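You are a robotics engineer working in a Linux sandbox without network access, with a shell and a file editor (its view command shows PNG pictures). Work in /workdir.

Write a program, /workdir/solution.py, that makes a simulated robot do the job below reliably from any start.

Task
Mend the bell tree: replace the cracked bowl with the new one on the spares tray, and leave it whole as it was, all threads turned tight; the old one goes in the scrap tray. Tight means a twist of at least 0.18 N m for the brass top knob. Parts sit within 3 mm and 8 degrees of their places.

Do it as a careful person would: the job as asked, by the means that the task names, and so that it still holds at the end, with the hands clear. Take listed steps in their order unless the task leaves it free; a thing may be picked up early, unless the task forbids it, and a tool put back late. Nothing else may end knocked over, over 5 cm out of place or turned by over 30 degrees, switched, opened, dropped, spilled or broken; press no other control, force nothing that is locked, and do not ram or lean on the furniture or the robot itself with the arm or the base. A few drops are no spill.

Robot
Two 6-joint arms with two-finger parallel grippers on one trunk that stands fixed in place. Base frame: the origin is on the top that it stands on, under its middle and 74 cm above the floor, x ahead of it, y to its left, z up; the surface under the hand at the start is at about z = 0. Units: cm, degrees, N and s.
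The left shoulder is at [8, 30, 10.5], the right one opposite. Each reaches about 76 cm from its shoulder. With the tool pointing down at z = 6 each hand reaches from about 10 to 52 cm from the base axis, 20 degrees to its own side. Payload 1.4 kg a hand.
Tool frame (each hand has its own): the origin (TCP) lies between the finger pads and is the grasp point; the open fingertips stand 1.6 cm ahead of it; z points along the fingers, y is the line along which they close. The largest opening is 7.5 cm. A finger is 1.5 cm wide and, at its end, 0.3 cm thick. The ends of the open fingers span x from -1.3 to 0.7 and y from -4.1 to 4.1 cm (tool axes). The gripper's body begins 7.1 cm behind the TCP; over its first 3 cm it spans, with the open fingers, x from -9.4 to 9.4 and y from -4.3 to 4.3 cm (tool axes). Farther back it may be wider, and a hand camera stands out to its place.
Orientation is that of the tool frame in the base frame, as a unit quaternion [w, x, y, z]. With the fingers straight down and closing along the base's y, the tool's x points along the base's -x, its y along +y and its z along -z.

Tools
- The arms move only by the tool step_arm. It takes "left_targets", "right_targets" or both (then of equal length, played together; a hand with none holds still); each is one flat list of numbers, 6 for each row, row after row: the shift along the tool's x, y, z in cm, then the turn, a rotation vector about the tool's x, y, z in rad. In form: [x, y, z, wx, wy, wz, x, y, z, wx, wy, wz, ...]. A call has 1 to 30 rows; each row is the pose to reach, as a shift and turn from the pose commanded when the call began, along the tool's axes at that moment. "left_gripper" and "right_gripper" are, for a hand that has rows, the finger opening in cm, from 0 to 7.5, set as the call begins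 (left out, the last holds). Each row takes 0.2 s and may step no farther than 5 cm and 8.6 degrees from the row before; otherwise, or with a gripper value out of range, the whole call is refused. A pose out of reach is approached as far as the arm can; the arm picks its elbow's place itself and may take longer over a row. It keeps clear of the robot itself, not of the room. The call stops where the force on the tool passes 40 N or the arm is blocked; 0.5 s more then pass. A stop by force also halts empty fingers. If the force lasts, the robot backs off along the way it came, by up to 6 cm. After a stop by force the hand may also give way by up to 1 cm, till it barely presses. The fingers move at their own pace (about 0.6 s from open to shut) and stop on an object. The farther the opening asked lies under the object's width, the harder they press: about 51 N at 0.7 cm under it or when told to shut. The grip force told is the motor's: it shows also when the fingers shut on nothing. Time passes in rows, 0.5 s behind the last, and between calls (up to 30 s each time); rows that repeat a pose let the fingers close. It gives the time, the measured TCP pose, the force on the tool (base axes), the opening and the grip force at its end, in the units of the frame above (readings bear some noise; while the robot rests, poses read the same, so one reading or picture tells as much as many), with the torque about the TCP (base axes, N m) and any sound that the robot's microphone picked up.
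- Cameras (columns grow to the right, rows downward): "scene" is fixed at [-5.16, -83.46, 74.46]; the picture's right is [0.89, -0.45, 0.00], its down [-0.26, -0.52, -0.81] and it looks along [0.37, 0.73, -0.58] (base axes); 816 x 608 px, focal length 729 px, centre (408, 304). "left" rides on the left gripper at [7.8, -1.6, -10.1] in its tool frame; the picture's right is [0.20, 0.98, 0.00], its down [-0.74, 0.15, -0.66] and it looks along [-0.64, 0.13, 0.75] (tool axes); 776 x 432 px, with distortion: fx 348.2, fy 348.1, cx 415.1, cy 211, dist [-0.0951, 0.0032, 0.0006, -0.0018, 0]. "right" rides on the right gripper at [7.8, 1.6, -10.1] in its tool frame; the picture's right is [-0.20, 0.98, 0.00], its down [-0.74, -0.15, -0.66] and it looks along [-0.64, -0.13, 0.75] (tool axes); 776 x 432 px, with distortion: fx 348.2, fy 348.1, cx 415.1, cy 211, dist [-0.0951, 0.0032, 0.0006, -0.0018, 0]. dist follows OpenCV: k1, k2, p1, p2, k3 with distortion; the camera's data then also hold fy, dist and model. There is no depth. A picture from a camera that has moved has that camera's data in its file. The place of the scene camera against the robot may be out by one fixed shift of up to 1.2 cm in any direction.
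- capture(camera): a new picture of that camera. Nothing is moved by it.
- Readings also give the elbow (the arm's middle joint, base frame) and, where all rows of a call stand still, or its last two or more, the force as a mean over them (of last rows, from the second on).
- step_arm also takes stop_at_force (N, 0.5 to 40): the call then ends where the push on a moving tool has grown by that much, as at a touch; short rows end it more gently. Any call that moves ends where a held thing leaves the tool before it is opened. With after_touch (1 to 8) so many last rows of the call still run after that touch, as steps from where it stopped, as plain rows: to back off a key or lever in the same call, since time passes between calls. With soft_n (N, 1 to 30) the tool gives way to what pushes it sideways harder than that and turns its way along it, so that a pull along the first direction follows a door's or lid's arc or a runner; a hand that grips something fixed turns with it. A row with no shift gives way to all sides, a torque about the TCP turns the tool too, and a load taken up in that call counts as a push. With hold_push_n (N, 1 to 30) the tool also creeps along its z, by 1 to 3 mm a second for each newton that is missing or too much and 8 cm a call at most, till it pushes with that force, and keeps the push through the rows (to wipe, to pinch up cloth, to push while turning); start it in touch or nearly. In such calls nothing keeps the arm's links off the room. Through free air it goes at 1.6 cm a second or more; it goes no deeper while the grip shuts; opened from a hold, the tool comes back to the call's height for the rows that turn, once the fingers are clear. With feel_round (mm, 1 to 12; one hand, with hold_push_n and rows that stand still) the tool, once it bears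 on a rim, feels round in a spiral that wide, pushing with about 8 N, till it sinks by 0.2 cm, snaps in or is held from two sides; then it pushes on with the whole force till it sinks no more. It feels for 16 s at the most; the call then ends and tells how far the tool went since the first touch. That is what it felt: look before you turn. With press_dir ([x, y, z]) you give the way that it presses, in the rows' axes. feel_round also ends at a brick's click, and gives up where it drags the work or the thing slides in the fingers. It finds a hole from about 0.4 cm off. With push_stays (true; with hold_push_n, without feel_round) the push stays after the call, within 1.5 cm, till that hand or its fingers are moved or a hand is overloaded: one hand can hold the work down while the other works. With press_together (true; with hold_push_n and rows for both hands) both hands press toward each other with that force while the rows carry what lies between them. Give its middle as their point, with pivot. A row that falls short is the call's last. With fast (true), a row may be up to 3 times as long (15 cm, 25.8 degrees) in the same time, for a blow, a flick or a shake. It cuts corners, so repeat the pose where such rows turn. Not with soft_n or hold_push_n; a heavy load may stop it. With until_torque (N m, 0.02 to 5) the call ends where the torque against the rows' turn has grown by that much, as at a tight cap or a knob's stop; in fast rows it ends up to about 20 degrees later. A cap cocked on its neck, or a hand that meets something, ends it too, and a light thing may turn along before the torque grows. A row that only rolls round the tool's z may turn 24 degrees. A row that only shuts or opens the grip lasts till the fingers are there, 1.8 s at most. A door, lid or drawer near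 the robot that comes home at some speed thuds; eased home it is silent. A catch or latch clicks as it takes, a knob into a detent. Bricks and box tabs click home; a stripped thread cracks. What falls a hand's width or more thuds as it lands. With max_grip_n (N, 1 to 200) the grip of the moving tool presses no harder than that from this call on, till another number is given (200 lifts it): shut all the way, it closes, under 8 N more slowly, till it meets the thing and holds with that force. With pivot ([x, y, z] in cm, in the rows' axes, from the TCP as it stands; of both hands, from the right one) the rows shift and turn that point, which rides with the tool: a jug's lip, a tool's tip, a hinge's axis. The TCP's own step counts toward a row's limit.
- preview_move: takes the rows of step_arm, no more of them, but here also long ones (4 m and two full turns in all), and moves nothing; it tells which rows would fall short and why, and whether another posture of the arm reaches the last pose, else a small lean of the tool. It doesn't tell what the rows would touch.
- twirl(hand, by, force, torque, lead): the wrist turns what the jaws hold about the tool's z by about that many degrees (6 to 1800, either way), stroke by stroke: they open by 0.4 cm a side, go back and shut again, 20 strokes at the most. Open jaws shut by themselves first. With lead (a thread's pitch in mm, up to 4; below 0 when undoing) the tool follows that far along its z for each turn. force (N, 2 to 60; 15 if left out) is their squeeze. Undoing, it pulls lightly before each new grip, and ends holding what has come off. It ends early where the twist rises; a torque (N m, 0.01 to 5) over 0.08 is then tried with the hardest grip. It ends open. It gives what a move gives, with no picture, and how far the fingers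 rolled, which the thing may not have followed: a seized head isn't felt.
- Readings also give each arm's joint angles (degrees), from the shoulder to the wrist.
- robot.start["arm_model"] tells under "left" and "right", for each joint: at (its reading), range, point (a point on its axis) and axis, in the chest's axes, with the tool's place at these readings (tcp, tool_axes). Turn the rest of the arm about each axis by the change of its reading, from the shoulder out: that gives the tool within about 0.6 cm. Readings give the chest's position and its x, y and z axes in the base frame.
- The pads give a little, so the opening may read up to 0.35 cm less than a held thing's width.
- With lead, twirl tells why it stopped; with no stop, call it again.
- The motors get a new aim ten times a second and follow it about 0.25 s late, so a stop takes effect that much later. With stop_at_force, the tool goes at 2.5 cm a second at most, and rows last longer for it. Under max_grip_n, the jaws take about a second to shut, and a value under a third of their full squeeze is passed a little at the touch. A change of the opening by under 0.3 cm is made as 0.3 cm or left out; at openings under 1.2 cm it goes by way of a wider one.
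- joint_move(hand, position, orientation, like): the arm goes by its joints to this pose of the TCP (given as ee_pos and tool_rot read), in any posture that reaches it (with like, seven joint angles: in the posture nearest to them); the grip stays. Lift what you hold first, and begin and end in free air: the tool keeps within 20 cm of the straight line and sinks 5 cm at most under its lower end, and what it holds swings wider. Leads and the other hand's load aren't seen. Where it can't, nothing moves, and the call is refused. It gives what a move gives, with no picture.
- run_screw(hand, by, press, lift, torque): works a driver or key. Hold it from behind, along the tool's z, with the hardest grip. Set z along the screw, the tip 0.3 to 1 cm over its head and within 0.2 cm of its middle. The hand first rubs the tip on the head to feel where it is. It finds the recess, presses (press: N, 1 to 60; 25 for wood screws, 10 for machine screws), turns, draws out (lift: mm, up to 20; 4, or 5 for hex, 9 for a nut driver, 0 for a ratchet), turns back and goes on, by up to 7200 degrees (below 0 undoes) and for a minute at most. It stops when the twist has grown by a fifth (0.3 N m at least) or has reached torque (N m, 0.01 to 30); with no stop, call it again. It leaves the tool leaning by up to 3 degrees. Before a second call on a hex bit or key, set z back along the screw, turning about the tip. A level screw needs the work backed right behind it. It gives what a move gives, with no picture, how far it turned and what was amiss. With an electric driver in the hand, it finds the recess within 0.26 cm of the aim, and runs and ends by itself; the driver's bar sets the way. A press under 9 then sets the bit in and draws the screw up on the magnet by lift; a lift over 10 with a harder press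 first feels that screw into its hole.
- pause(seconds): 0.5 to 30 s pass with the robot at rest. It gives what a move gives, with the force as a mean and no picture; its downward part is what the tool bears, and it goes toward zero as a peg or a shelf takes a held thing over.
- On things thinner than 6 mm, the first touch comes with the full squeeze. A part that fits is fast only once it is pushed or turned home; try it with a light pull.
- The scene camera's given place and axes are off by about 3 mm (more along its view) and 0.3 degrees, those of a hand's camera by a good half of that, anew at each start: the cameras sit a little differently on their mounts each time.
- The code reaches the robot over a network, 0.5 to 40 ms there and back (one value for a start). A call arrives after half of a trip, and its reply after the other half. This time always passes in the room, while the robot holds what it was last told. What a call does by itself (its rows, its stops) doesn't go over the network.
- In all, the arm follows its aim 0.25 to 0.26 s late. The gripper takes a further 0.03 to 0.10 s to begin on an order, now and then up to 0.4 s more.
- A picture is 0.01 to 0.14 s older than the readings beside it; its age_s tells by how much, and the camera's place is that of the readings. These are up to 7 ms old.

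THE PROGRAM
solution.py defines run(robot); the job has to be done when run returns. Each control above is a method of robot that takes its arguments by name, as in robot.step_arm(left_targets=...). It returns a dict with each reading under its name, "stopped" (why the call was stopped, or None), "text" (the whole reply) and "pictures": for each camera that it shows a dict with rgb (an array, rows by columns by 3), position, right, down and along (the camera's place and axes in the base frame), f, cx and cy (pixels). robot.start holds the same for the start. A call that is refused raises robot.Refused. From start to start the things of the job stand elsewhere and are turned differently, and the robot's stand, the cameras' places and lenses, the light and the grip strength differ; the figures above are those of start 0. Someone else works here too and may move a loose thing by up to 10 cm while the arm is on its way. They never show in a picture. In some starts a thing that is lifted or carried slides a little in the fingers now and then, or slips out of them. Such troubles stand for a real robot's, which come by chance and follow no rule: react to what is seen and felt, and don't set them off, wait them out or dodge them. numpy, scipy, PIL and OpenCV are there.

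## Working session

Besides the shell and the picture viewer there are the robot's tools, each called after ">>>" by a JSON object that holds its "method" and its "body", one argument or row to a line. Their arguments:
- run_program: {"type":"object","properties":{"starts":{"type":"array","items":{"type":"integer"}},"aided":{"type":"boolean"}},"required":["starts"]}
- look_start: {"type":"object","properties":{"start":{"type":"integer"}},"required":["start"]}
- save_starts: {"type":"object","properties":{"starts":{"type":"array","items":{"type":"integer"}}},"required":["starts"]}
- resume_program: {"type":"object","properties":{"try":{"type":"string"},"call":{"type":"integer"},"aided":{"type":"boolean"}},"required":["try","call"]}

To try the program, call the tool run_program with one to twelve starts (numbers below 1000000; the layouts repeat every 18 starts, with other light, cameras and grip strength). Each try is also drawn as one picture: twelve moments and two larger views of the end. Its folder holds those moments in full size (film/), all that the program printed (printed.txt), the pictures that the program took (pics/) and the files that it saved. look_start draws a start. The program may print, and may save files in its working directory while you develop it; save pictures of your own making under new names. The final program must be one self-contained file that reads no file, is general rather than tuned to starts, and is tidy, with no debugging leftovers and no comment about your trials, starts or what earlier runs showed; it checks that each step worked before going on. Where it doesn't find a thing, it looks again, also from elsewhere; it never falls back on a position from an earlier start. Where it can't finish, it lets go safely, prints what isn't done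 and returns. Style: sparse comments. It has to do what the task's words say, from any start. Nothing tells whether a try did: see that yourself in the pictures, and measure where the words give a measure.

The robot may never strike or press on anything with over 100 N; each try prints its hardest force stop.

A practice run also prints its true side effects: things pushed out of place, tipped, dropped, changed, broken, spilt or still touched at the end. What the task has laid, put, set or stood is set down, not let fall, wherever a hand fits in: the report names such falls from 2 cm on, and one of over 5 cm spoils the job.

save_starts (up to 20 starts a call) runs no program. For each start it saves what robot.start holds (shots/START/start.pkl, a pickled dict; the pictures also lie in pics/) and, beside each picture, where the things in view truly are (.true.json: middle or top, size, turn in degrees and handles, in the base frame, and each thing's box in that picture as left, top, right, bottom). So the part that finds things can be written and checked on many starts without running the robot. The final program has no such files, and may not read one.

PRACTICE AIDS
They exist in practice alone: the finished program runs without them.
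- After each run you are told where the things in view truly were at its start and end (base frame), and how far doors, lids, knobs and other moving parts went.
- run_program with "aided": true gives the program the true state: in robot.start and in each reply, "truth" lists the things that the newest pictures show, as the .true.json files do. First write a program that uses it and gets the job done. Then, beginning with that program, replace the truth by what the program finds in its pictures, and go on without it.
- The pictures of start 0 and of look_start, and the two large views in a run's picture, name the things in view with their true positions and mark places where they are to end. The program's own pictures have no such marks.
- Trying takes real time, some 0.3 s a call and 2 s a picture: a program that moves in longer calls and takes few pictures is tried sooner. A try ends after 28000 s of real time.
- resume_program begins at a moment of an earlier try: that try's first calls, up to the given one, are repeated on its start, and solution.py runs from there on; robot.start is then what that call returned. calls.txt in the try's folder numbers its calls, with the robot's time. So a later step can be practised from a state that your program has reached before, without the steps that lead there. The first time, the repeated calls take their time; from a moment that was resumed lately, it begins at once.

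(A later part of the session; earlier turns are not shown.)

```bash
cd /workdir/dev; sed -n 1,400p src/5_job.py
```

```text
GRIP = 30
TIGHT = 0.18
LOOKOUTS = [(20, 0), (27, 35), (27, 70), (20, -45), (34, -5), (36, 45), (33, -40), (36, -70), (20, 100)]
SPARE_POSES = [(-15, 14, 19, 42), (-20, 4, 25, 38), (15, 14, 19, 42), (20, 4, 25, 38)]


def sure(fit, score=0.5, hue=0.25):
    return fit.score > score and fit.hue > (0.07 if fit.score > 0.7 else hue)


def bare(view, spot):
    colour, seen = view.tint_at('table', spot + disc(3, 0.5))
    return seen.mean() > 0.5 and (colour[seen] > 0.5).mean() > 0.9


def off_middle(tray, P):
    return np.abs((P - tray.p) @ spin(tray.yaw))[..., :2].max(-1)


class Mender:
    def __init__(self, robot):
        self.robot = robot
        self.left, self.right = Hand(robot, 'left'), Hand(robot, 'right')
        self.stack = make_stack()
        self.parts, self.spots = list(self.stack), []
        self.spares = self.scrap = self.cracked = None
        self.shine = np.zeros(6)

    def other(self, hand):
        return self.right if hand is self.left else self.left

    def neighbours(self, part):
        return [other for other in self.parts if other is not part and other.place is not None]

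    # Finding things

    def scene(self):
        view = View(self.robot.capture(camera='scene')['pictures']['scene'])
        DEV.shot(None, view)  #DEV
        return view

    def sweep(self, hand, first=()):
        """Pictures of the table, taken one by one as they are asked for."""
        side = np.sign(hand.shoulder[1])
        return filter(None, map(hand.look_at, list(first) + [hand.shoulder + r * heading(side * yaw) for r, yaw in LOOKOUTS]))

    def tree_guesses(self):
        yield spot_tree(self.scene(), self.stack)
        for hand in (self.left, self.right):
            yaw = -55 * np.sign(hand.shoulder[1])
            hand.foot = None
            hand.travel(hand.shoulder + 17 * heading(yaw) + (OVER_TREE + 2) * UP, attitude(yaw, 40))
            yield spot_tree(hand.look(), self.stack)
        yield spot_tree(self.scene(), self.stack)

    def fit_tree(self, hand, height, reach):
        view = hand.look()
        if hand.part:
            view.hide_part(hand.part, *hand.loaded())
        wide = dict(depths=np.arange(-reach, reach + 0.1), rolls=0.055 * np.arange(-3, 4)) if reach > 1.5 else dict(sway=0.02)
        fit = locate(view, tree_shape(self.stack, height), hand.foot + height * UP, 'tree', reach, **wide)
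        fit.view = view
        DEV.fit('tree', fit)  #DEV
        return fit if sure(fit, 0.55, 0.15) and angle(fit.axis, UP) < 14 else None

    def face_tree(self, hand, R, z):
        places = [hand.foot + z * UP - back * ahead(R) for back in (6, 4, 2, 0)]
        hand.travel(next((p for p in places if hand.fits(p, R)), places[-1]), R)

    def find_tree(self, hand):
        for guess in self.tree_guesses():
            if guess is not None:
                hand.foot = guess
                self.face_tree(hand, attitude(hand.bearing(guess), 36), OVER_TREE + 1.5)
                fit = self.fit_tree(hand, 15, 5)
                if fit:
                    self.left.foot = self.right.foot = fit.p * FLAT
                    return
        raise Trouble('the bell tree was not found')

    def calibrate(self, hand, poses):
        """Finds the joints' offsets from views of the tree, which must stand upright and in one place in all."""
        def misfit(x):
            out = [x[:6] / 0.03, (x[6:] - guess) / 1.5]
            for q, p, axis in sights:
                here, turned = hand.chain(q + x[:6])[:2]
                out += [(here + turned @ p - np.r_[x[6:], 15]) / 0.08, (turned @ axis)[:2] / 0.008]
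            return np.concatenate(out)

        guess, sights = hand.foot[:2], []
        for n, (turn, back, z, lean) in enumerate(poses + SPARE_POSES):
            if n >= len(poses) and len(sights) >= 3:
                break
            yaw = hand.bearing(hand.foot) + turn
            p, R = hand.foot + z * UP - back * heading(yaw), attitude(yaw, lean)
            if not hand.fits(p, R):
                continue
            hand.travel(p, R)
            fit = self.fit_tree(hand, 15, 5)
            if fit:
                sights.append((hand.q, hand.R.T @ (fit.p - hand.p), hand.R.T @ fit.axis))
                if z < ROD_TOP:
                    self.note_shine(fit.view, fit.p - 15 * fit.axis, fit.axis)
                x = least_squares(misfit, np.r_[hand.offsets, guess], loss='soft_l1').x
                hand.set_offsets(x[:6])
                hand.foot = np.r_[x[6:], 0]
                DEV.log('calib', np.degrees(x[:6]), x[6:], np.sqrt(np.mean(misfit(x)[8:] ** 2)))  #DEV
        if len(sights) < 2:
            raise Trouble('the %s hand got no clear view of the tree' % hand.side)

    def note_shine(self, view, foot, axis):
        """The cracked bowl is tarnished: darker and greener than the sound ones."""
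        shine = np.full(6, np.nan)
        for i, bowl in enumerate(self.stack[1:12:2]):
            P = surface(bowl.shape[0][1:4], foot + bowl.seat * axis, axis)
            out = (P - P.mean(0)) * FLAT
            uv = view.project(P[out @ unit((view.C - foot) * FLAT) > 0.5 * np.linalg.norm(out, axis=1)])
            u, v = np.rint(uv[view.sees(uv)]).astype(int).T
            if len(u) > 40:
                shine[i] = np.log(np.mean(view.rgb[v, u] @ [1.0, 0, -1]).clip(1))
        if np.isfinite(shine).sum() >= 3:
            self.shine += np.nan_to_num(shine - np.nanmedian(shine))
        DEV.log('shine', shine, self.shine)  #DEV

    def find_tray(self, hand, tray, near=None):
        guess = near or spot_tray([self.scene()], tray)
        for view in self.sweep(hand, [guess.p] if guess else []):
            views = [view]
            fit = spot_tray(views, tray)
            if fit and fit.score < 0.68:
                views += filter(None, [hand.look_at(fit.p)])
                fit = spot_tray(views, tray)
            if fit:
                DEV.log(tray.name, fit)  #DEV
                return fit, views[-1]
        raise Trouble('the %s was not found' % tray.name)

    def free_spots(self, count):
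        """Places on the bare table, well apart, for the left hand; of the nearest ones, the farthest comes first."""
        hand = self.left
        spots = np.array([hand.shoulder + r * heading(yaw) for r in (30.5, 38.5, 46.5) for yaw in range(-10, 91, 3)])
        spots = spots[apart(spots, hand.foot) > 18]
        spots = spots[np.argsort(apart(spots, hand.foot) + apart(spots, hand.shoulder))]
        cells = spots[:, None] + disc(7, 1)
        table = np.zeros(cells.shape[:2])
        for n, view in enumerate(self.sweep(hand)):
            table = np.maximum(table, view.tint_at('table', cells)[0])
            chosen = []
            for spot in spots[(table > 0.5).mean(1) > 0.97 - 0.03 * max(n - 4, 0)]:
                if all(norm(spot - other) > 7.9 for other in chosen):
                    chosen.append(spot)
            if len(chosen) >= count and n >= 2:
                DEV.log('spots', *chosen)  #DEV
                return chosen[count - 1::-1] + chosen[count:]
        raise Trouble('there is no room on the table for the parts')

    def shared_spots(self, part):
        """Places on the bare table that both hands reach."""
        view, foot = self.scene(), (self.left.foot + self.right.foot) / 2
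        for spot in sorted((foot + r * heading(yaw) for r in (12, 15, 18) for yaw in range(-120, 121, 15)), key=lambda p: abs(p[1])):
            if bare(view, spot) and all(self.stance(hand, part, spot) is not None for hand in (self.left, self.right)):
                yield spot

    def floor(self, hand, p):
        if apart(p, hand.foot) < BASE[0][-1, 0]:
            return p * FLAT + BASE[0][-1, 1] * UP
        trays = ((self.spares, SPARES_TRAY), (self.scrap, SCRAP_TRAY))
        return p * FLAT + sum(kind.floor for tray, kind in trays if off_middle(tray, p) < kind.half) * UP

    def leads(self, hand, part):
        """Places where the part may lie, the likeliest first, each with the hand that is to look there."""
        near, size = part.place, part.width * max(part.width, part.height)
        if not part.fell:
            yield hand, near
        for points in ([near], [near + 11 * heading(yaw) for yaw in range(0, 360, 60)], None)[:2 + part.fell]:
            for seeker in (hand, self.other(hand)):
                if points and apart(near, seeker.shoulder) > 50 and seeker is not hand:
                    continue
                self.other(seeker).rest()
                known = [other.place for other in self.neighbours(part)]
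                for view in filter(None, map(seeker.look_at, points)) if points else self.sweep(seeker):
                    view.hide(np.vstack([surface(piece, seeker.foot, UP, 8) for piece in tree_shape(self.stack, 0)[1:]])[::3], 8)
                    found = [p * FLAT for p, area in blobs(view, part.tint, part.height / 2) if 0.2 < area / size < 1.8]
                    for p in sorted(found, key=lambda p: apart(p, near)):
                        aside = apart(p, seeker.foot) > 3.5 and (part is self.cracked or off_middle(self.scrap, p) > 8.5)
                        if aside and apart(p, view.C) < 35 and all(apart(p, k) > 2.5 for k in known):
                            known.append(p)
                            DEV.log('NOTE lead', seeker.side, p)  #DEV
                            yield seeker, p

    # Taking and laying

    def stance(self, hand, part, p, axis=UP):
        """An attitude in which the hand fits in and meets nothing beside the part; a fallen one is met foot first."""
        def cost(R):
            tips = p + grid([-0.7, 0.7], [-part.width / 2 - 0.8, part.width / 2 + 0.8]) @ spin(course(ahead(R))).T
            room = [apart(tips, other.place).min() - other.width / 2 - 1.5 for other in self.neighbours(part)]
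            for tray in (self.spares, self.scrap):
                rim = off_middle(tray, tips)
                room.append(4.8 - rim.max() if off_middle(tray, p) < 5.3 else np.abs(rim - 5.8).min() - 1)
            return angle(ahead(R), p * FLAT - hand.shoulder) / 90 + angle(R[:, 2], -axis) / 20 - 3 * np.minimum(room, 0).sum()

        yaws = hand.bearing(p) + np.arange(-105, 106, 15) if abs(axis[2]) > 0.9 else course(axis) + np.array([0, 180])
        leans = (LEAN, 41, 50) if axis[2] > 0.9 else (48, 40, LEAN, 0, -20)
        options = sorted((attitude(yaw, lean) for yaw in yaws for lean in leans), key=cost)
        for room in (7.0, 4.0):
            for at, R in (grip_pose(p, part, R) for R in options):
                if hand.fits(at, R, room) and hand.fits(at - 1.5 * ahead(R) + 2.5 * UP, R, room):
                    return R
        return None

    def fit_lying(self, hand, part, p, reach, axis=UP):
        fit = locate(hand.look(), part.shape, p - part.under(axis), part.tint, reach, axis,
                     np.arange(-int(reach), reach + 0.1), sway=0.02)
        fit.place = fit.p + part.under(axis)
        DEV.fit(part.name, fit)  #DEV
        return fit if sure(fit, 0.5, 0.3) and abs(fit.place[2] - p[2]) < 1.3 else None

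    def hover(self, hand, part, p, axis):
        R = self.stance(hand, part, p, axis)
        if R is not None:
            hand.travel(*grip_pose(p + 3.5 * UP - 1.5 * ahead(R), part, R), grip=7.5)
        return R is not None

    def how_it_lies(self, hand, part, p):
        """The axis of a fallen part, from a look from aside and one from close by."""
        views = [hand.look_at(p, (55, -55, 30, -30, 0)), self.hover(hand, part, p, UP) and hand.look()]
        if not any(views):
            return UP
        axis = fit_fallen([view for view in views if view], part, p).axis
        DEV.log('NOTE lies', axis, DEV.true(part.kind))  #DEV
        if axis[2] > 0.9:
            return UP
        return -axis if part.kind in ('spacer', 'collar') and axis @ (p - hand.shoulder) > 0 else axis

    def find(self, hand, part):
        """Brings an open hand over the part, and gives that hand and the part's axis."""
        for seeker, p in self.leads(hand, part):
            p = self.floor(seeker, p)
            axis = self.how_it_lies(seeker, part, p) if part.fell else UP
            for _ in range(3):
                fit = self.hover(seeker, part, p, axis) and self.fit_lying(seeker, part, p, 3, axis)
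                if not fit:
                    break
                if apart(fit.place, p) < 1.2:
                    part.place = fit.place
                    return seeker, axis
                p = self.floor(seeker, fit.place)
        if part.fell:
            raise Trouble('%s was not found within reach' % part.name)
        part.fell = True
        return self.find(hand, part)

    def grasp(self, hand, part, foot, axis=UP):
        hand.fingers(0, wait=3, max_grip_n=GRIP)
        hand.carry(part, foot - hand.R[:, 1] * (hand.R[:, 1] @ (foot - hand.p)), axis)
        return hand.holds(part)

    def lift(self, hand, part, axis):
        """Takes up the part that the hand hovers over; tells whether it came."""
        p, R = part.place, hand.aim[1]
        hand.follow([grip_pose(p + 3 * UP, part, R), grip_pose(p + 0.6 * UP, part, R)], pace=1.5,
                    grip=part.width + (1.0 if self.floor(hand, p)[2] else 1.8))
        fit = self.fit_lying(hand, part, p, 0.9, axis)
        if fit:
            hand.settle(*grip_pose(fit.place + (0.2 - part.bite) * (axis[2] < 0.9) * UP, part, R), tries=2)
            if self.grasp(hand, part, fit.p, axis) and hand.shift(3.5 * UP, pace=1.5) and hand.holds(part):
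                return True
            part.fell = True
            hand.fingers(part.width + 1.8, wait=2)
        hand.move(*grip_pose(p + 4 * UP, part, R))
        return False

    def pick_up(self, hand, part):
        for _ in range(9):
            seeker, axis = self.find(hand, part)
            if self.lift(seeker, part, axis):
                if seeker is hand and (axis[2] > 0.9 or part is self.cracked):
                    part.place, part.fell = None, False
                    return
                with suppress(Lost):
                    self.lay_out(seeker, part, seeker is not hand)
                self.other(hand).rest()
        raise Trouble('%s could not be picked up' % part.name)

    def fit_held(self, hand, part):
        """Looks how the part sits between the fingers."""
        if not hand.holds(part):
            raise Lost
        view = hand.look()
        p, axis = hand.loaded()
        fit = locate(view, part.shape, p, part.tint, 0.7, axis, sway=0.06)
        if not sure(fit, 0.68):
            fits = [locate(view, part.shape, p, part.tint, 1.5, rot(tip * hand.R[:, 1]) @ axis, (-1, 0, 1))
                    for tip in (-0.5, -0.25, 0, 0.25, 0.5)]
            fit = max([fit] + fits, key=lambda f: f.score - angle(f.axis, axis) / 300)
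        DEV.fit('held', fit)  #DEV
        if sure(fit):
            hand.carry(part, fit.p, fit.axis)
        view.hide_part(part, *hand.loaded())
        return view

    def landing(self, hand, part, spot, yaws):
        """The pose in which the held part comes closest to standing on the spot, or None."""
        def cost(pose):
            tilt = angle(pose[1] @ hand.load[1], UP) * (part is not self.cracked)
            return max(tilt - topple, 0) / 3 + tilt / 10 + pose[2] + angle(ahead(pose[1]), heading(yaws[0])) / 200 \
                + abs(angle(pose[1][:, 2], -UP) - LEAN) / 100

        topple, poses = np.degrees(np.arctan(part.width / part.height)) - 8, []
        for R in (attitude(yaw, lean) for yaw in yaws for lean in range(-24, 50, 4)):
            p = spot - part.under(R @ hand.load[1]) - R @ hand.load[0]
            short = max(-ground_clearance(p, R), 0)
            poses.append((p + short * UP, R, short))
        return next(((p, R, short) for p, R, short in sorted(poses, key=cost)[:40]
                     if hand.fits(p + 3 * UP, R, 5) and hand.fits(p, R, 5)), None)

    def set_down(self, hand, part, spot, yaws):
        landing = self.landing(hand, part, spot, yaws)
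        if not landing:
            return False
        p, R, short = landing
        DEV.log('landing', p, course(ahead(R)), angle(R[:, 2], -UP), short, angle(R @ hand.load[1], UP))  #DEV
        if norm(rotvec(R @ hand.aim[1].T)) > 0.3:
            hand.travel(p + 4 * UP, R)
        hand.follow([(p + UP, R), (p + 0.4 * UP, R), (p, R)], pace=1.5)
        lag = hand.p[2] - hand.aim[0][2]
        for _ in range(0 if short else 5):
            if hand.p[2] - hand.aim[0][2] < lag + 0.16:
                hand.shift(-0.3 * UP)
        foot, axis = hand.loaded()
        part.place, part.fell = (foot + part.under(axis)) * FLAT + spot * UP, short > 0.5 or angle(axis, UP) > 20
        if not hand.holds(part):
            raise Lost
        hand.move(hand.p, grip=part.width + 1.4, wait=3)
        hand.shift(3.5 * UP, pace=1.5)
        part.fell = part.fell or not self.fit_lying(hand, part, part.place, 1.5)
        return True

    def lay_out(self, hand, part, shared=False):
        taken = [other.place for other in self.neighbours(part)]
        for spot in self.shared_spots(part) if shared or hand is self.right else self.spots:
            R = self.stance(hand, part, spot) if all(apart(spot, p) > 6 for p in taken) else None
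            if R is not None:
                part.place = spot
                hand.travel(*grip_pose(spot + 4 * UP, part, R))
                yaws = np.r_[course(ahead(R)), hand.bearing(spot) + np.array([85, -85])]
                if bare(self.fit_held(hand, part), spot) and self.set_down(hand, part, spot, yaws):
                    return
        raise Trouble('there is no room to lay %s down' % part.name)

    def discard(self, hand, part):
        for _ in range(4):
            spot = self.scrap.p + SCRAP_TRAY.floor * UP
            R = self.stance(hand, part, spot)
            if R is None:
                break
            hand.travel(*grip_pose(spot + 4 * UP - 1.5 * ahead(R), part, R))
            fit = fit_tray([self.fit_held(hand, part)], SCRAP_TRAY, self.scrap.p, 1)
            DEV.log('scrap', fit)  #DEV
            if fit.score > 0.25 and apart(fit.p, self.scrap.p) < 1.5 and self.set_down(hand, part, spot, [course(ahead(R))]):
                self.scrap, view = self.find_tray(hand, SCRAP_TRAY, self.scrap)
                fit = fit_fallen([view], part, part.place)
                DEV.fit('scrapped', fit); DEV.log('in tray', off_middle(self.scrap, fit.p))  #DEV
                if not sure(fit, 0.45, 0.1) or off_middle(self.scrap, fit.p) > 4.5:
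                    raise Lost
                return
            self.scrap = self.find_tray(hand, SCRAP_TRAY, self.scrap)[0]
        raise Trouble('the scrap tray is out of reach')

    # At the tree

    def work_attitude(self, hand):
        """The left hand works about square to the right one, so that their cameras complement each other."""
        yaw = hand.bearing(hand.foot)
        if hand is self.left:
            yaw = np.clip(self.right.bearing(hand.foot) - 115, yaw, yaw + 15)
        options = [attitude(yaw, lean) for lean in range(LEAN, 50, 2)]
        return next((R for R in options if hand.solve(hand.foot + 25 * UP, R) is not None), options[-1])

    def watch(self):
        hand = self.right
        for turn in (0, -30, -55):
            for back, lean in ((15, 45), (13, 40), (12, 32)):
                R = attitude(hand.bearing(hand.foot) + turn, lean)
                p = hand.foot + 18 * UP - back * ahead(R)
                if norm(p - hand.aim[0]) < 1:
                    return
                if hand.fits(p, R):
                    return hand.travel(p, R, grip=7.5)
        raise Trouble('the right hand finds no place to watch from')

    def sight_tree(self, hand, height, go):
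        """Takes up a viewpoint by calling go, and gives the tree's fit; seeks it anew if it is not where it was."""
        for _ in range(4):
            go()
            fit = self.fit_tree(hand, height, 1.2) or self.fit_tree(hand, height, 4)
            if not fit:
                self.find_tree(hand)
            elif apart(fit.p, hand.foot) > 0.8:
```

```bash
cd /workdir/dev; sed -n 400,770p src/5_job.py
```

```text
            elif apart(fit.p, hand.foot) > 0.8:
                hand.foot = fit.p * FLAT
            else:
                return fit
        raise Trouble('the tree does not look as it should')

    def approach(self, hand):
        return self.sight_tree(hand, ROD_TOP, lambda: self.face_tree(hand, self.work_attitude(hand), OVER_TREE - 0.5))

    def side_view(self, height):
        return self.sight_tree(self.right, height, self.watch)

    def level_of(self, part):
        """The height at which the right hand sees the part on the rod, or None."""
        tree = self.side_view(part.seat)
        upward = unit(np.cross(np.cross(tree.p - tree.view.C, UP), tree.p - tree.view.C))
        fits = [locate(tree.view, part.shape, tree.p, part.tint, 0.3, tree.axis, sway=0.05)]
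        if not sure(fits[0], 0.62, 0.35):
            fits += [locate(tree.view, part.shape, tree.p + rise * tree.axis, part.tint, 0.8, tree.axis, rolls=(-0.3, 0, 0.3))
                     for rise in np.arange(0.8, ROD_TOP - part.seat + 0.5)]
        fit = max(fits, key=lambda f: f.score * (0.5 + f.hue))
        DEV.fit('seated', fit)  #DEV
        DEV.log('seat off', part.name, (fit.p - tree.p) @ upward / upward[2], fit.score, fit.hue)  #DEV
        return part.seat + (fit.p - tree.p) @ upward / upward[2] if sure(fit, 0.5, 0.3) else None

    def trace(self, hand, part):
        """Lets go of the part and looks where it has got to; tells whether that is its seat."""
        was = hand.p * FLAT
        hand.move(hand.p - hand.trim, hand.R, grip=part.width + 1.8, wait=3)
        if part in self.stack:
            self.stack.remove(part)
        level = None
        if apart(was, hand.foot) < 3:
            hand.move(hand.aim[0] * FLAT + max(hand.aim[0][2], OVER_TREE - 0.5) * UP, self.work_attitude(hand))
            level = self.level_of(part)
        if level is None:
            DEV.log('NOTE fell', part.name)  #DEV
            part.place, part.fell = was, True
            return False
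        part.place, part.level = None, part.seat if level < part.seat + 0.27 else level
        self.stack.append(part)
        return part.level == part.seat

    def reach_for(self, hand, part):
        """Brings the open fingers round a part on the rod, and gives the place of its foot."""
        for _ in range(3):
            foot, R = self.approach(hand).p * FLAT, self.work_attitude(hand)
            over = grip_pose(foot + (ROD_TOP + 2) * UP, part, R)
            hand.follow([over, grip_pose(foot + (part.level + 0.3) * UP, part, R)], pace=2.5, grip=part.width + 2.6)
            fit = self.fit_tree(hand, part.level, 1.2)
            if fit:
                hand.settle(*grip_pose(fit.p, part, R), tries=2)
                return fit.p
            hand.move(*over)
        raise Trouble('%s is not to be seen on the tree' % part.name)

    def comes_alone(self, hand, foot):
        """With the top part lifted a little from foot: whether the next one has stayed, rather than cling to it."""
        below, part = self.stack[-2:]
        view = hand.look()
        view.hide_part(part, *hand.loaded())
        stayed, came = (locate(view, below.shape, p + (below.level - part.level) * UP, below.tint, 0.3, sway=0.04)
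                        for p in (foot, hand.loaded()[0]))
        DEV.fit('stayed', stayed); DEV.fit('came', came)  #DEV
        return stayed.score * (0.3 + stayed.hue) > 0.7 * came.score * (0.3 + came.hue)

    def take_off(self, hand, part):
        foot = self.reach_for(hand, part)
        for _ in range(40):
            if not (self.grasp(hand, part, foot) and hand.shift(1.6 * UP, pace=0.9) and hand.holds(part)):
                raise Lost
            if self.comes_alone(hand, foot):
                if not (hand.move(*grip_pose(foot * FLAT + (ROD_TOP + 1.2) * UP, part, hand.aim[1]), pace=0.9) and hand.holds(part)):
                    raise Lost
                return
            DEV.log('NOTE clings')  #DEV
            hand.shift(-1.6 * UP, pace=0.9)
            hand.fingers(part.width + 1.2, wait=2)
        raise Trouble('%s does not come off alone' % part.name)

    def sight_rod(self, view, tip):
        """Corrects the rod's tip sideways in the picture: by the whole tree, then by the rod itself."""
        top, aside = self.stack[-1], unit(np.cross(tip.p - view.C, UP))
        fit = locate(view, tree_shape(self.stack, ROD_TOP), tip.p, 'tree', 0.6, tip.axis, sway=0.01)
        if not sure(fit, 0.5, 0.15):
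            return False
        tip.p = tip.p + aside * (aside @ (fit.p - tip.p))
        rod = raised(rod_shape(max(top.level + top.height, ROD_TOP - 4)), -ROD_TOP)
        fit = refine(view, rod, tip.p, tip.axis, 0.1, 0.002, (1.4, 1, 0.7))
        if fit.score > 0.4:
            tip.p = tip.p + aside * (aside @ (fit.p - tip.p))
        return True

    def sight_hole(self, part, tips):
        """Updates the left hand's load from both cameras, each trusted across its line of sight; False without the rod in view."""
        left = self.left
        near, far = self.fit_held(left, part), self.right.look()
        foot, axis = left.loaded()
        over = tips[1].p - tips[0].p
        hide_fingers(far, left.p + over, left.R, left.gap, [np.sign((far.C - left.p) @ left.R[:, 1])])
        fit = locate(far, part.shape, foot + over, part.tint, 0.6, axis, sway=0.06)
        far.hide_part(part, fit.p, fit.axis)
        if not any([self.sight_rod(near, tips[0]), self.sight_rod(far, tips[1])]):
            return False
        DEV.fit('far', fit)  #DEV
        sights = [(near, foot, axis, tips[0], 7)] + [(far, fit.p, fit.axis, tips[1], 50)] * int(fit.score > 0.45)
        weight, offsets, tilts = np.zeros((3, 3)), np.zeros(3), np.zeros(3)
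        for view, p, a, tip, doubt in sights:
            along = unit(tip.p - view.C)
            W = np.linalg.inv(np.eye(3) + doubt ** 2 * np.outer(along, along) + 9 * np.outer(UP, UP))
            weight += W
            offsets += W @ (p + part.hole * a - tip.p)
            tilts += W @ (a - tip.axis)
        offset, axis = np.linalg.solve(weight, offsets), unit(UP + np.linalg.solve(weight, tilts) * FLAT)
        DEV.log('hole', offset, np.degrees(axis[:2]), 'each', *[p + part.hole * a - t.p for _, p, a, t, _ in sights], 'tips', tips[0].p, tips[1].p, 'TRUE', [t for t in DEV.true(part.kind, 'stand') if t[2][2] > 19 or t[1] > 10])  #DEV
        left.carry(part, tips[0].p + offset - part.hole * axis, axis)
        return True

    def upright(self, hand):
        """The attitude near the present one that holds the load upright over the rod."""
        R = hand.aim[1]
        tilt = np.cross(R @ hand.load[1], UP)
        options = [rot(k * tilt) @ R for k in (1, 0.7, 0.4) if norm(tilt) > 0.03]
        return next((A for A in options if hand.solve(hand.foot + (ROD_TOP + 1.5) * UP - A @ hand.load[0], A) is not None), R)

    def line_up(self, part, tips):
        """Brings the part's bore just over the rod; False if the rod is not where it was."""
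        hand, height = self.left, part.hole + 0.65
        R = self.upright(hand)
        hand.move(tips[0].p + 0.8 * UP - R @ hand.load[0], R, pace=2)
        for n in range(6):
            if not self.sight_hole(part, tips):
                return False
            offset = hand.bore() - tips[0].p
            if n and offset[2] < 0.95 and norm(offset * FLAT) < 0.25 and angle(hand.loaded()[1], UP) < 4:
                break
            if norm(offset * FLAT) < 0.5:
                height = 0.65
            R = self.upright(hand)
            hand.settle(tips[0].p + height * UP - R @ hand.aim[1].T @ (hand.bore() - hand.p), R, tries=1, pace=0.6)
        return True

    def creep(self, target):
        """Brings the bore down to the target in short steps, steering out the drift that the joints' friction causes."""
        hand = self.left
        for _ in range(10):
            miss = target - hand.bore()
            if miss[2] > -0.08 and norm(miss * FLAT) < 0.05:
                break
            hand.shift(0.8 * miss * FLAT + max(miss[2], -0.17) * UP)
        DEV.log('crept', _, miss, [t for t in DEV.true(hand.part.kind, 'stand') if t[2][2] > 19 or t[1] > 10])  #DEV

    def lower(self, part, by, pace):
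        """Lowers the part along the rod, stirring it if it catches; tells whether it got there."""
        hand = self.left
        goal, R = hand.aim[0] - by * UP, hand.aim[1]
        bottom = hand.p[2] - by
        hand.move(goal, pace=pace)
        for radius in (0.25, 0.5):
            if hand.p[2] - bottom > 0.35 and hand.holds(part):
                DEV.log('stir', radius, hand.p[2] - bottom)  #DEV
                hand.follow([(goal + radius * heading(a), R) for a in range(0, 450, 45)] + [(goal, R)])
        if not hand.holds(part):
            raise Lost
        return hand.p[2] - bottom < 0.35

    def thread(self, part, level):
        """Slides the held part down the rod till its foot is at that level."""
        def to_go():
            return (hand.loaded()[0] - tips[0].p)[2] + ROD_TOP - level

        hand, in_line = self.left, False
        for n in range(15):
            if n % 3 == 0 or not in_line:
                tips = [self.approach(hand), self.side_view(ROD_TOP)]
            in_line = self.line_up(part, tips)
            if in_line:
                self.creep(tips[0].p + 0.2 * UP + min(0.08 * n, 0.16) * heading(137 * n))
                going = self.lower(part, min(to_go() + 0.15, 0.85), 0.25)
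                for by in (1.2, 2.5, 2.5, 2.5, 2.5):
                    if going and to_go() > 0.3:
                        going = self.lower(part, min(to_go() + 0.1, by), 0.7)
                DEV.log('over seat', to_go())  #DEV
                if to_go() < 0.35:
                    return
        raise Trouble('%s does not go on the rod' % part.name)

    def put_on(self, hand, part):
        self.thread(part, part.seat + 0.6 * (part.kind == 'knob'))
        if part.kind == 'knob':
            self.screw_down(part)
        if not self.trace(hand, part):
            raise Lost

    # The knob

    def knob_range(self, knob, foot):
        def fits(turn):
            return self.left.fits(*grip_pose(foot * FLAT + (knob.seat + 1.2) * UP, knob, attitude(yaw + turn, LEAN)))

        yaw = self.left.bearing(foot)
        return [yaw + next(filter(fits, side * np.arange(60, 10, -5)), side * 10) for side in (-1, 1)]

    def swing(self, knob, foot, start, end, step=13):
        return [grip_pose(foot, knob, attitude(yaw, LEAN)) for yaw in np.linspace(start, end, int(abs(end - start) / step) + 2)]

    def regrip(self, knob, foot, yaw):
        """Opens the fingers and swings them back round the knob."""
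        hand = self.left
        hand.follow(self.swing(knob, foot, course(ahead(hand.aim[1])), yaw, 20), swing=24, grip=4.2)
        hand.trim = np.clip(hand.trim + 0.4 * (hand.aim[0] - hand.p), -0.6, 0.6) * UP

    def comes_away(self, z):
        """With the hand pulling on the knob: whether it has left the height z."""
        hand = self.left
        if hand.p[2] - z < 0.25:
            return False
        hand.shift(0.5 * UP, pace=0.3)
        DEV.log('rise', hand.p[2] - z)  #DEV
        return hand.p[2] - z > 0.65

    def unscrew(self, hand, knob):
        """Ends with the knob in the hand, clear of the rod."""
        foot = self.reach_for(hand, knob)
        low, high = self.knob_range(knob, foot)
        undone, turns = 10 * (knob.level - knob.seat), 0
        while turns < 16:
            at = foot + np.clip(turns, 0, max(6 - undone, 0)) / 10 * UP
            self.regrip(knob, at, low)
            z = hand.p[2]
            pull = self.swing(knob, at + 0.7 * UP, high, high) if undone + turns > 4.2 else []
            done = hand.follow([hand.aim] + self.swing(knob, at, low, high) + pull, swing=24, grip=0,
                               max_grip_n=GRIP if 0 < turns < 8 else 200)
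            DEV.log('undo', turns, hand.p[2] - z, DEV.true('knob', 'stand'))  #DEV
            if not done or abs(hand.gap - 2.5) > 0.3:
                raise Lost
            if pull and self.comes_away(z):
                hand.carry(knob, at + (hand.p[2] - z) * UP, UP)
                hand.follow(self.swing(knob, at + 1.2 * UP, high, (low + high) / 2))
                return
            turns += (high - low) / 360
        raise Trouble('the knob does not come off')

    def tighten(self, knob, foot, start, end):
        """Turns on step by step, pressing the stand to the table; tells whether the twist has stayed well over TIGHT."""
        def twist(at, yaw):
            hand.move(*grip_pose(at, knob, attitude(yaw, LEAN)), wait=2)
            DEV.log('tighten', yaw, hand.torque[2], np.degrees(rotvec(hand.R @ hand.aim[1].T)[2]), DEV.true('knob', 'stand'), 'T')  #DEV
            return hand.torque[2]

        hand, yaws, surplus = self.left, np.arange(start - 4, end, -4), 0
        for _ in range(4):
            self.regrip(knob, foot, start)
            friction = max(np.median([twist(foot, yaw) for yaw in yaws[:4]]), 0.03)
            hand.fingers(0, wait=2, max_grip_n=200)
            twists = [0]
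            for yaw in yaws[4:]:
                twists.append(twist(foot - 0.4 * UP, yaw) - friction)
                surplus += max(np.median(twists[-3:]) - TIGHT, 0)
                if surplus > 1.2:
                    break
            hand.move(hand.p - hand.trim, hand.R)
            DEV.log('NOTE twist', np.median(twists[-3:]), surplus)  #DEV
            if surplus > 1.2 or np.median(twists) < TIGHT / 2:
                break
        return surplus > 0.6

    def screw_down(self, knob):
        """Starts with the knob held on the rod's end."""
        hand = self.left
        foot = hand.loaded()[0]
        low, high = self.knob_range(knob, foot)
        hand.move(hand.p - hand.trim, grip=4.2, wait=3)
        turns = misses = 0
        while turns < 10 and misses < 3:
            at = foot - min(0.1 * turns, 0.6) * UP
            self.regrip(knob, at, high)
            hand.fingers(0, max_grip_n=GRIP)
            free = hand.follow(self.swing(knob, at - 0.15 * (turns < 1.5) * UP, high, low)[1:], swing=24, until_torque=0.16)
            turns += max(high - course(ahead(hand.R)), 30) / 360
            misses = 0 if hand.holds(knob) else misses + 1
            DEV.log('do', turns, free, hand.p[2], DEV.true('knob', 'stand'))  #DEV
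            start = min(high, (low + high) / 2 + 48)
            if not free and not misses and self.tighten(knob, at, start, max(low, start - 84)):
                return
        raise Lost

    # The job

    def survey(self):
        self.left.anchor()
        self.right.anchor()
        self.find_tree(self.left)
        self.calibrate(self.left, [(0, 2, 25.5, 34), (40, 2, 25, 40), (-45, 2, 25, 42), (-45, 11, 14, 35), (-15, 10, 16, 25)])
        self.spares, view = self.find_tray(self.left, SPARES_TRAY)
        self.calibrate(self.right, [(0, 14, 19, 42), (-35, 12, 15, 30), (0, 4, 25, 35)])
        self.scrap = self.find_tray(self.right, SCRAP_TRAY)[0]
        self.watch()
        if self.shine.min() > -0.3:
            raise Trouble('no bowl looks cracked')
        index = 1 + 2 * int(self.shine.argmin())
        self.spots = self.free_spots(len(self.stack) - index - 1)
        self.cracked, new = self.stack[index], make_stack()[index]
        brass = [patch for patch in blobs(view, 'brass', 1.5) if off_middle(self.spares, patch[0]) < 5]
        new.name, new.place = 'the new bowl', max(brass, key=lambda patch: patch[1], default=[self.spares.p])[0]
        self.parts.insert(index, new)

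    def transfer(self, hand, part, deliver):
        """Takes the part from wherever it is and delivers it; starts over if it gets away."""
        for _ in range(7):
            try:
                if part in self.stack:
                    (self.unscrew if part.kind == 'knob' else self.take_off)(hand, part)
                    self.stack.remove(part)
                else:
                    self.pick_up(hand, part)
                return deliver(hand, part)
            except Lost:
                DEV.log('NOTE lost', traceback.format_exc().split('\n')[-4:-3])  #DEV
                self.trace(hand, part)
        raise Trouble('%s keeps getting away' % part.name)

    def steps(self):
        if not self.cracked:  #DEV
            yield 'looking the job over', self.survey  #DEV
        #FINAL yield 'looking the job over', self.survey
        above = self.parts[self.parts.index(self.cracked) + 1:]
        for part in above[::-1]:
            if self.cracked in self.stack and part in self.stack:  #DEV
              yield 'taking off ' + part.name, self.transfer, self.left, part, self.lay_out  #DEV
            #FINAL yield 'taking off ' + part.name, self.transfer, self.left, part, self.lay_out
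        if self.cracked in self.stack:  #DEV
            yield 'scrapping the cracked bowl', self.transfer, self.right, self.cracked, self.discard  #DEV
        #FINAL yield 'scrapping the cracked bowl', self.transfer, self.right, self.cracked, self.discard
        for part in self.parts:
            if part not in self.stack and part is not self.cracked:
                yield 'putting on ' + part.name, self.transfer, self.left, part, self.put_on

    def withdraw(self):
        for hand in (self.left, self.right):
            if hand.part and hand.holds(hand.part):
                with suppress(Trouble, Lost, self.robot.Refused):
                    self.lay_out(hand, hand.part)
            with suppress(Trouble, self.robot.Refused):
                hand.rest()


def run(robot):
    robot = DEV.wrap(robot)  #DEV
    job = DEV.resume(robot) or Mender(robot)  #DEV
    #FINAL job = Mender(robot)
    if DEV.experiment(job): return  #DEV
    for name, step, *args in job.steps():
        DEV.step(name, job)  #DEV
        try:
            step(*args)
        except (Trouble, robot.Refused) as trouble:
            DEV.log(traceback.format_exc())  #DEV
            print('Not done: %s, and all that follows (%s).' % (name, trouble))
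            break
    else:
        print('The bell tree is mended.')
    DEV.step('end')  #DEV
    job.withdraw()
```

```bash
cd /workdir/dev; cat z_dev.py; cat build.sh lib2.py show.py sec.sh summ.py; ls ../runs/020_start78/; ls ../runs/020_start78/pics 2>/dev/null | head
```

```text
import pickle, time, os, copy, traceback
np.set_printoptions(precision=2, suppress=True, linewidth=200, legacy='1.25')
class Dev:
    def __init__(self):
        self.budget = 400; self.shots = []; self.f = None; self.truth = []; self.tag = ''; self.calls = 0; self.t = 0; self.t0 = time.time()
    def wrap(self, robot):
        dev = self
        class W:
            def __getattr__(s, name):
                f = getattr(robot, name)
                if name in ('start', 'Refused'): return f
                def g(**k):
                    dev.calls += 1
                    try: r = f(**k)
                    except robot.Refused as e:
                        dev.log('REFUSED', name, e); raise
                    if r.get('truth'): dev.truth = [t for t in r['truth'] if 'centre' in t and 'size' in t]
                    if dev.t == 0: dev.t_step = r.get('time_s', 0)
                    dev.t = r.get('time_s', dev.t)
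                    if dev.t - dev.t_step > dev.budget * (2.6 if 'knob' in dev.tag else 1) or os.path.exists('/workdir/dev/STOP'): raise SystemError('budget ' + dev.tag)
                    if name == 'preview_move': dev.log('    preview', r['text'][:300].replace('\n', ' | '))
                    return r
                return g
            def __reduce__(s): return (int, ())
        return W()
    def log(self, *a):
        if self.f is None: self.f = open('log.txt', 'a')
        a = [round(float(x), 2) if isinstance(x, (float, np.floating)) else x for x in a]
        print('[%d %.0f %ds]' % (self.calls, self.t, time.time() - self.t0), *a, file=self.f, flush=True)
    def shot(self, hand, view):
        n = len(self.shots); view.n = n
        self.shots.append(dict(n=n, tag=self.tag, side=hand.side if hand else 'scene', C=view.C, R=view.R, f=view.f, c=view.c, dist=view.dist, truth=self.truth, call=self.calls,
                               **(dict(p=hand.p, Rt=hand.R, gap=hand.gap, q=hand.q, foot=hand.foot) if hand else {})))
        self.log('  shot', n, hand.side if hand else 'scene', self.tag); self.dump()
    def moved(self, h, aim, reply):
        extra = [l for l in reply['text'].split('\n') if not l.startswith(('time_s', 'left_', 'right_', 'chest', 'left joints allow', 'right joints allow'))]
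        self.log('    mv', h.side[0], aim[0], 'err', h.p - aim[0], np.degrees(rotvec(h.R @ aim[1].T)).round(1), 'F', np.array(reply[h.side + '_contact_force']), 'Tz', h.torque[2], 'gap', h.gap, h.squeeze, *extra)
    def fit(self, what, f):
        self.log('  fit', what, f.p, np.degrees(f.axis[:2]).round(1), 'score', f.score, 'hue', getattr(f, 'hue', -1), 'sup', f.support)
    def true(self, *names):
        return [(t['name'][:7], t['size'][1], t['centre'], t['yaw'], t['tilt']) for t in self.truth if any(n in t['name'] for n in names) and not (t['name'] == 'bowl' and t['size'][1] > 5)]
    def step(self, tag, job=None):
        self.tag = tag; self.log('==', tag, self.true('stand', 'knob', 'bowl', 'spacer', 'collar', 'tray'))
        self.t_step = self.t
        if job is not None:
            self.module(); pickle.dump(job, open('ck%d.pkl' % self.calls, 'wb'))
    def module(self):
        import sys, types
        if __name__ not in sys.modules:
            m = types.ModuleType(__name__); m.__dict__.update(globals()); sys.modules[__name__] = m
    def resume(self, robot):
        if robot.start.get('time_s', 1) == 0: return None
        self.module(); job = pickle.load(open(open('/workdir/dev/RESUME').read().strip(), 'rb'))
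        job.robot = job.left.robot = job.right.robot = robot
        self.t_step = 1e9
        if not hasattr(job, 'parts'):
            fresh = make_stack(); job.spots = [p.place * FLAT for p in job.loose if p.place is not None]
            job.parts = sorted(job.stack + job.loose, key=lambda p: p.seat); job.parts.insert(8, job.cracked)
            for p in job.parts:
                f = [f for f in fresh if f.seat == p.seat][0]; p.level, p.fell, p.tilts = p.seat, False, f.tilts
            job.parts[7].place = job.spares.p
        return job
    def experiment(self, job):
        if 'experiment' in globals(): return experiment(job)
    def dump(self):
        pickle.dump(self.shots, open('shots.pkl', 'wb'))
DEV = Dev()
cd /workdir/dev; cat src/[1-7]*.py z_dev.py $1 > ../solution.py
import glob,os,json,time,sys
sys.path.insert(0,'/workdir/dev')
for f in sorted(glob.glob('/workdir/dev/src/[1-7]*.py')): exec(compile(open(f).read(),f,'exec'))
exec(open('/workdir/dev/z_dev.py').read()); exec(open('/workdir/dev/load.py').read())
from mont import mont
def draw(view, pieces, p, axis, box=None, k=4, pad=25):
    Q,n=outline(view,pieces,p,axis)
    uv=view.project(Q if len(Q) else p[None])
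    if box is None:
        box=(max(0,int(uv[:,0].min()-pad)),max(0,int(uv[:,1].min()-pad)),min(view.w,int(uv[:,0].max()+pad)),min(view.h,int(uv[:,1].max()+pad)))
    im=cv2.resize(view.rgb[box[1]:box[3],box[0]:box[2]],None,fx=k,fy=k,interpolation=cv2.INTER_CUBIC)
    for u in uv:
        cv2.circle(im,tuple(np.rint(((u-box[:2])+0.5)*k-0.5).astype(int)),1,(0,255,255),-1)
    return im
def truth0(s):
    T={}
    for f in glob.glob(f'/workdir/shots/{s}/pics/*.true.json'):
        for t in json.load(open(f))['things']:
            if 'centre' in t and not (t['name']=='bowl' and t['centre'][2]>2): T[t['name']]=(np.array(t['centre'])*FLAT,t.get('yaw'))
    return T
exec(open('/workdir/dev/lib2.py').read())
S=load(sys.argv[1]);ims=[]
for n in map(int,sys.argv[2:]):
    v=view_of(S[n]);im=v.rgb.copy();cv2.putText(im,str(n),(5,25),0,.9,(0,255,255),2);ims.append(cv2.resize(im,(640,356)))
mont(ims,'/workdir/pics/z.png',2)
#!/bin/bash
# sec.sh run 'step name' [width] [extra grep -v pattern]
awk -v s="== $2" 'index($0,"] == "){on=index($0,s)} on' /workdir/runs/$1/log.txt | grep -v -e 'every row is in reach' -e "${4:-XXXX}" | cut -c1-${3:-170}
import re,sys,glob
for d in sorted(glob.glob('/workdir/runs/%s*'%sys.argv[1]),key=lambda d:int(d.split('start')[1])):
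    out=[];cur=None
    for l in open(d+'/log.txt'):
        m=re.match(r'\[(\d+) (\d+) (\d+)s\] +(.*)',l)
        if not m: continue
        t=m.group(4)
        if t.startswith('=='):
            name=t[3:].split(' [')[0].replace('taking off ','-').replace('putting on ','+').replace('the ','').replace(' ','')[:9]
            cur=[name+'@'+m.group(2)];out.append(cur)
        elif cur is None: continue
        elif t.startswith('hole'): 
            if cur[-1][0]=='h' and set(cur[-1])=={'h'}: cur[-1]+='h'
            else: cur.append('h')
        elif t.startswith('stir'): cur.append('s(%s)'%','.join(t.split()[1:3]))
        elif t.startswith('over seat'): cur.append('o'+t.split()[2])
        elif t.startswith('NOTE'): cur.append('<'+t[5:45]+'>')
        elif 'heard' in t or 'stopped' in t or 'out of reach' in t and 'preview' not in t: cur.append('!%s:%s!'%(m.group(1),t.split(' gap ')[-1][9:70]))
    print(d.split('/')[-1],' | '.join(' '.join(c) for c in out))
calls.txt
ck0.pkl
ck118.pkl
ck155.pkl
ck50.pkl
film.png
log.txt
printed.txt
shots.pkl
solution.py
```

```bash
cd /workdir/dev; cat load.py; grep -n -e 'spots' -e '] ==' ../runs/020_start78/log.txt | cut -c1-400; ./sec.sh 020_start78 'taking off bowl 6' 150 | grep -v preview | sed -n 1,60p; cat ../runs/020_start78/printed.txt
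```

```text
import glob, pickle
from PIL import Image
def load(run):
    S=pickle.load(open(f'/workdir/runs/{run}/shots.pkl','rb'))
    fs=sorted((f for f in glob.glob(f'/workdir/runs/{run}/pics/*.png')),key=lambda f:int(f.split('/')[-1].split('_')[0]))
    fs=fs[len(fs)-len(S):]
    for s,f in zip(S,fs):
        assert s['side'] in f; s['file']=f
    return S
def rgb(s): return np.array(Image.open(s['file']).convert('RGB'))
def view_of(s):
    v=View(dict(rgb=rgb(s),position=s['C'],right=s['R'][0],down=s['R'][1],along=s['R'][2],f=s['f'][0],fy=s['f'][1],cx=s['c'][0],cy=s['c'][1],dist=s['dist']))
    if s['side']!='scene': hide_fingers(v,s['p'],s['Rt'],s['gap'])
    v.n=s['n']
    return v
def crop(s,P,half=60,k=3):
    v=view_of(s);uv=v.project(P)
    M=np.array([[-k,0,half*k+k*uv[0]],[0,-k,half*k+k*uv[1]]],float)
    return cv2.warpAffine(v.rgb,M,(int(2*half*k),int(2*half*k)),flags=cv2.INTER_CUBIC)
1:[0 0 0s] == looking the job over []
75:[50 46 91s] spots [36.22 34.24  0.  ] [43.94 23.31  0.  ] [34.1  41.92  0.  ] [44.5  31.34  0.  ] [43.38 39.31  0.  ] [51.81 21.93  0.  ] [40.62 46.88  0.  ] [52.49 31.62  0.  ] [36.36 53.7   0.  ] [51.14 41.25  0.  ] [47.81 50.38  0.  ] [42.66 58.63  0.  ]
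76:[50 46 91s] == taking off the knob [('bell tr', 12.4, [27.2, 8.0, 10.1], -68.0, 0), ('bowl', 4.8, [23.9, 23.9, 1.5], 61.0, 0), ('bowl', 4.4, [27.2, 8.0, 14.6], -68.0, 0), ('wooden ', 1.5, [27.2, 8.0, 16.6], -68.0, 0), ('bowl', 4.0, [27.2, 8.0, 17.0], -68.0, 0), ('red col', 2.1, [27.2, 8.0, 18.4], -68.0, 0), ('brass t', 2.5, [27.2, 8.0, 20.2], -68.0, 0), ('cracked', 4.8, [27.2, 8.0, 12.1], -68.0
172:[118 190 954s] == taking off the collar [('bell tr', 12.4, [27.2, 8.0, 10.1], -68.0, 0), ('bowl', 4.8, [23.9, 23.9, 1.5], 61.0, 0), ('bowl', 4.4, [27.2, 8.0, 14.6], -68.0, 0), ('wooden ', 1.5, [27.2, 8.0, 16.6], -68.0, 0), ('bowl', 4.0, [27.2, 8.0, 17.0], -68.0, 0), ('red col', 2.1, [27.2, 8.0, 18.4], -68.0, 0), ('brass t', 2.5, [44.5, 31.4, 1.3], 15.0, 0), ('cracked', 4.8, [27.2, 8.0, 12.1], 
220:[155 220 1030s] == taking off bowl 6 [('bell tr', 12.4, [27.2, 8.0, 10.1], -68.0, 0), ('bowl', 4.8, [23.9, 23.9, 1.5], 61.0, 0), ('bowl', 4.4, [27.2, 8.0, 14.6], -68.0, 0), ('wooden ', 1.5, [27.2, 8.0, 16.6], -68.0, 0), ('bowl', 4.0, [27.2, 8.0, 17.1], -68.0, 0), ('red col', 2.1, [44.3, 23.3, 0.5], -32.0, 0), ('brass t', 2.5, [44.5, 31.4, 1.3], 15.0, 0), ('cracked', 4.8, [27.2, 8.0, 12.1], -68
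296:[206 256 1136s] == end [('bell tr', 12.4, [27.2, 8.0, 10.1], -68.0, 0), ('bowl', 4.8, [23.9, 23.9, 1.5], 61.0, 0), ('bowl', 4.4, [27.2, 8.0, 14.6], -68.0, 0), ('wooden ', 1.5, [27.2, 8.0, 16.6], -68.0, 0), ('bowl', 4.0, [42.8, 58.2, 4.9], 19.0, 1), ('red col', 2.1, [44.3, 23.3, 0.5], -32.0, 0), ('brass t', 2.5, [44.5, 31.4, 1.3], 15.0, 0), ('cracked', 4.8, [27.2, 8.0, 12.1], -68.0, 0), ('scrap
[155 220 1030s] == taking off bowl 6 [('bell tr', 12.4, [27.2, 8.0, 10.1], -68.0, 0), ('bowl', 4.8, [23.9, 23.9, 1.5], 61.0, 0), ('bowl', 4.4, [27.2, 
[157 223 1035s]     mv l [22.96 12.29 24.  ] err [ 0.17 -0.17  0.31] [-0.2 -0.   0.1] F [ 2.  -0.4  1.5] Tz 0.02 gap 3.56 0.1
[158 224 1036s] anchor [0.05 0.03 0.  ]
[159 224 1037s]   shot 31 left taking off bowl 6
[159 224 1037s]   fit tree [27.19  7.91 20.03] [0.4 0.2] score 0.77 hue 0.7 sup 107.31
[160 226 1039s]     mv l [26.95  8.17 18.25] err [-0.08 -0.06  0.21] [-0.1  0.2  0.2] F [ 5.2 -3.3  5.9] Tz -0.07 gap 6.59 0.1
[161 226 1040s]   shot 32 left taking off bowl 6
[161 226 1040s]   fit tree [27.12  7.93 16.12] [0.5 0.2] score 0.79 hue 0.68 sup 165.07
[162 227 1042s]     mv l [26.88  8.18 17.93] err [-0.06  0.    0.09] [0.1 0.1 0.3] F [ 0.6 -0.5  0.9] Tz -0.03 gap 6.59 0.0
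[163 229 1055s]     mv l [26.88  8.18 17.93] err [-0.04 -0.01  0.04] [0.  0.  0.1] F [-0.8  1.2 -0.1] Tz -0.01 gap 3.82 29.0
[164 230 1061s]     mv l [26.88  8.18 19.53] err [-0.12  0.08 -0.04] [0.1 0.2 0. ] F [-1.5  2.7 -3.7] Tz 0.0 gap 3.78 28.7
[165 230 1062s]   shot 33 left taking off bowl 6
[165 230 1062s]   fit stayed [26.83  8.2  15.78] [-0.5 -0.6] score 0.7 hue 0.11 sup 14.0
[165 230 1062s]   fit came [26.79  7.83 16.82] [0. 0.] score 0.0 hue 0.0 sup -99.0
[166 232 1066s]     mv l [26.88  8.18 23.11] err [-0.09  0.16 -0.11] [0.1 0.2 0. ] F [-0.6  2.5 -4.1] Tz 0.0 gap 3.78 27.5
[169 235 1075s]     mv l [51.47 21.99  5.81] err [-0.09 -0.18  0.13] [-0. -0. -0.] F [2.3 0.3 3.2] Tz -0.03 gap 3.78 27.6
[170 235 1076s]   shot 34 left taking off bowl 6
[170 235 1076s]   fit held [51.88 21.76  4.04] [0.  0.2] score 0.79 hue 0.86 sup 44.74
[173 238 1083s]     mv l [43.04 39.23  5.81] err [ 0.02 -0.1   0.03] [ 0.2  0.3 -0.2] F [-0.2  1.3  3. ] Tz -0.03 gap 3.78 27.9
[174 238 1084s]   shot 35 left taking off bowl 6
[174 238 1084s]   fit held [43.55 39.24  3.93] [0.4 0. ] score 0.81 hue 0.84 sup 47.19
[177 240 1089s]     mv l [33.77 41.78  5.81] err [-0.16 -0.29  0.08] [ 0.   0.4 -0.4] F [ 2.  -0.4  2.2] Tz -0.03 gap 3.78 27.3
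[178 240 1090s]   shot 36 left taking off bowl 6
[178 240 1090s]   fit held [34.06 41.72  3.99] [0.5 0.2] score 0.82 hue 0.81 sup 48.37
[181 242 1095s]     mv l [35.88 34.2   5.81] err [-0.12 -0.05  0.2 ] [-0.3  0.4  0.2] F [0.4 2.8 3.5] Tz -0.08 gap 3.78 27.8
[182 242 1096s]   shot 37 left taking off bowl 6
[182 242 1096s]   fit held [36.25 34.25  4.12] [0.4 0.5] score 0.82 hue 0.85 sup 48.48
[185 244 1101s]     mv l [40.31 46.72  5.81] err [-0.05 -0.04 -0.18] [ 0.1  0.1 -0.2] F [ 0.8 -0.9  4.6] Tz 0.09 gap 3.74 25.6
[186 244 1103s]   shot 38 left taking off bowl 6
[186 244 1103s]   fit held [40.67 46.93  3.6 ] [-0.7 -0.4] score 0.82 hue 0.84 sup 49.05
[189 247 1109s]     mv l [52.14 31.61  5.81] err [-0.25 -0.05  0.06] [-0.2  0.3  0. ] F [9.4 0.6 2.5] Tz -0.01 gap 3.74 26.1
[190 247 1110s]   shot 39 left taking off bowl 6
[190 247 1110s]   fit held [52.35 31.6   3.89] [-0.7  0.2] score 0.81 hue 0.91 sup 47.09
[193 250 1117s]     mv l [36.08 53.49  5.81] err [-0.2  -0.06  0.12] [-0.2  0.3  0. ] F [1.7 0.6 1.3] Tz 0.0 gap 3.74 26.2
[194 250 1118s]   shot 40 left taking off bowl 6
[194 250 1118s]   fit held [36.21 53.71  3.89] [-0.4 -0.1] score 0.82 hue 0.82 sup 49.12
[197 252 1123s]     mv l [50.8  41.16  5.81] err [-0.17  0.    0.11] [-0.1  0.   0.1] F [-3.5 -1.2 -2.8] Tz 0.07 gap 3.74 26.2
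[198 252 1124s]   shot 41 left taking off bowl 6
[198 252 1125s]   fit held [51.07 41.33  3.93] [-1.   0.1] score 0.81 hue 0.87 sup 47.8
[201 254 1129s]     mv l [47.5  50.23  5.81] err [-0.02 -0.17  0.08] [ 0.   0.1 -0.2] F [-4.3 -2.  -0.4] Tz -0.02 gap 3.74 25.9
[202 254 1130s]   shot 42 left taking off bowl 6
[202 254 1130s]   fit held [47.87 50.25  3.89] [-0.7 -0.3] score 0.81 hue 0.84 sup 47.88
[205 256 1135s]     mv l [42.39 58.41  5.81] err [-0.   -0.14  0.14] [-0.1  0.1 -0.1] F [-0.9 -1.7  2.2] Tz 0.02 gap 3.74 26.1
[206 256 1136s]   shot 43 left taking off bowl 6
[206 256 1136s]   fit held [42.72 58.58  3.92] [-0.4 -0.3] score 0.79 hue 0.81 sup 46.31
[206 256 1136s] Traceback (most recent call last):
  File "solution.py", line 1488, in run
    step(*args)
    ~~~~^^^^^^^
  File "solution.py", line 1449, in transfer
    return deliver(hand, part)
  File "solution.py", line 1083, in lay_out
    raise Trouble('there is no room to lay %s down' % part.name)
<run_path>.Trouble: there is no room to lay bowl 6 down

Not done: taking off bowl 6, and all that follows (there is no room to lay bowl 6 down).
```

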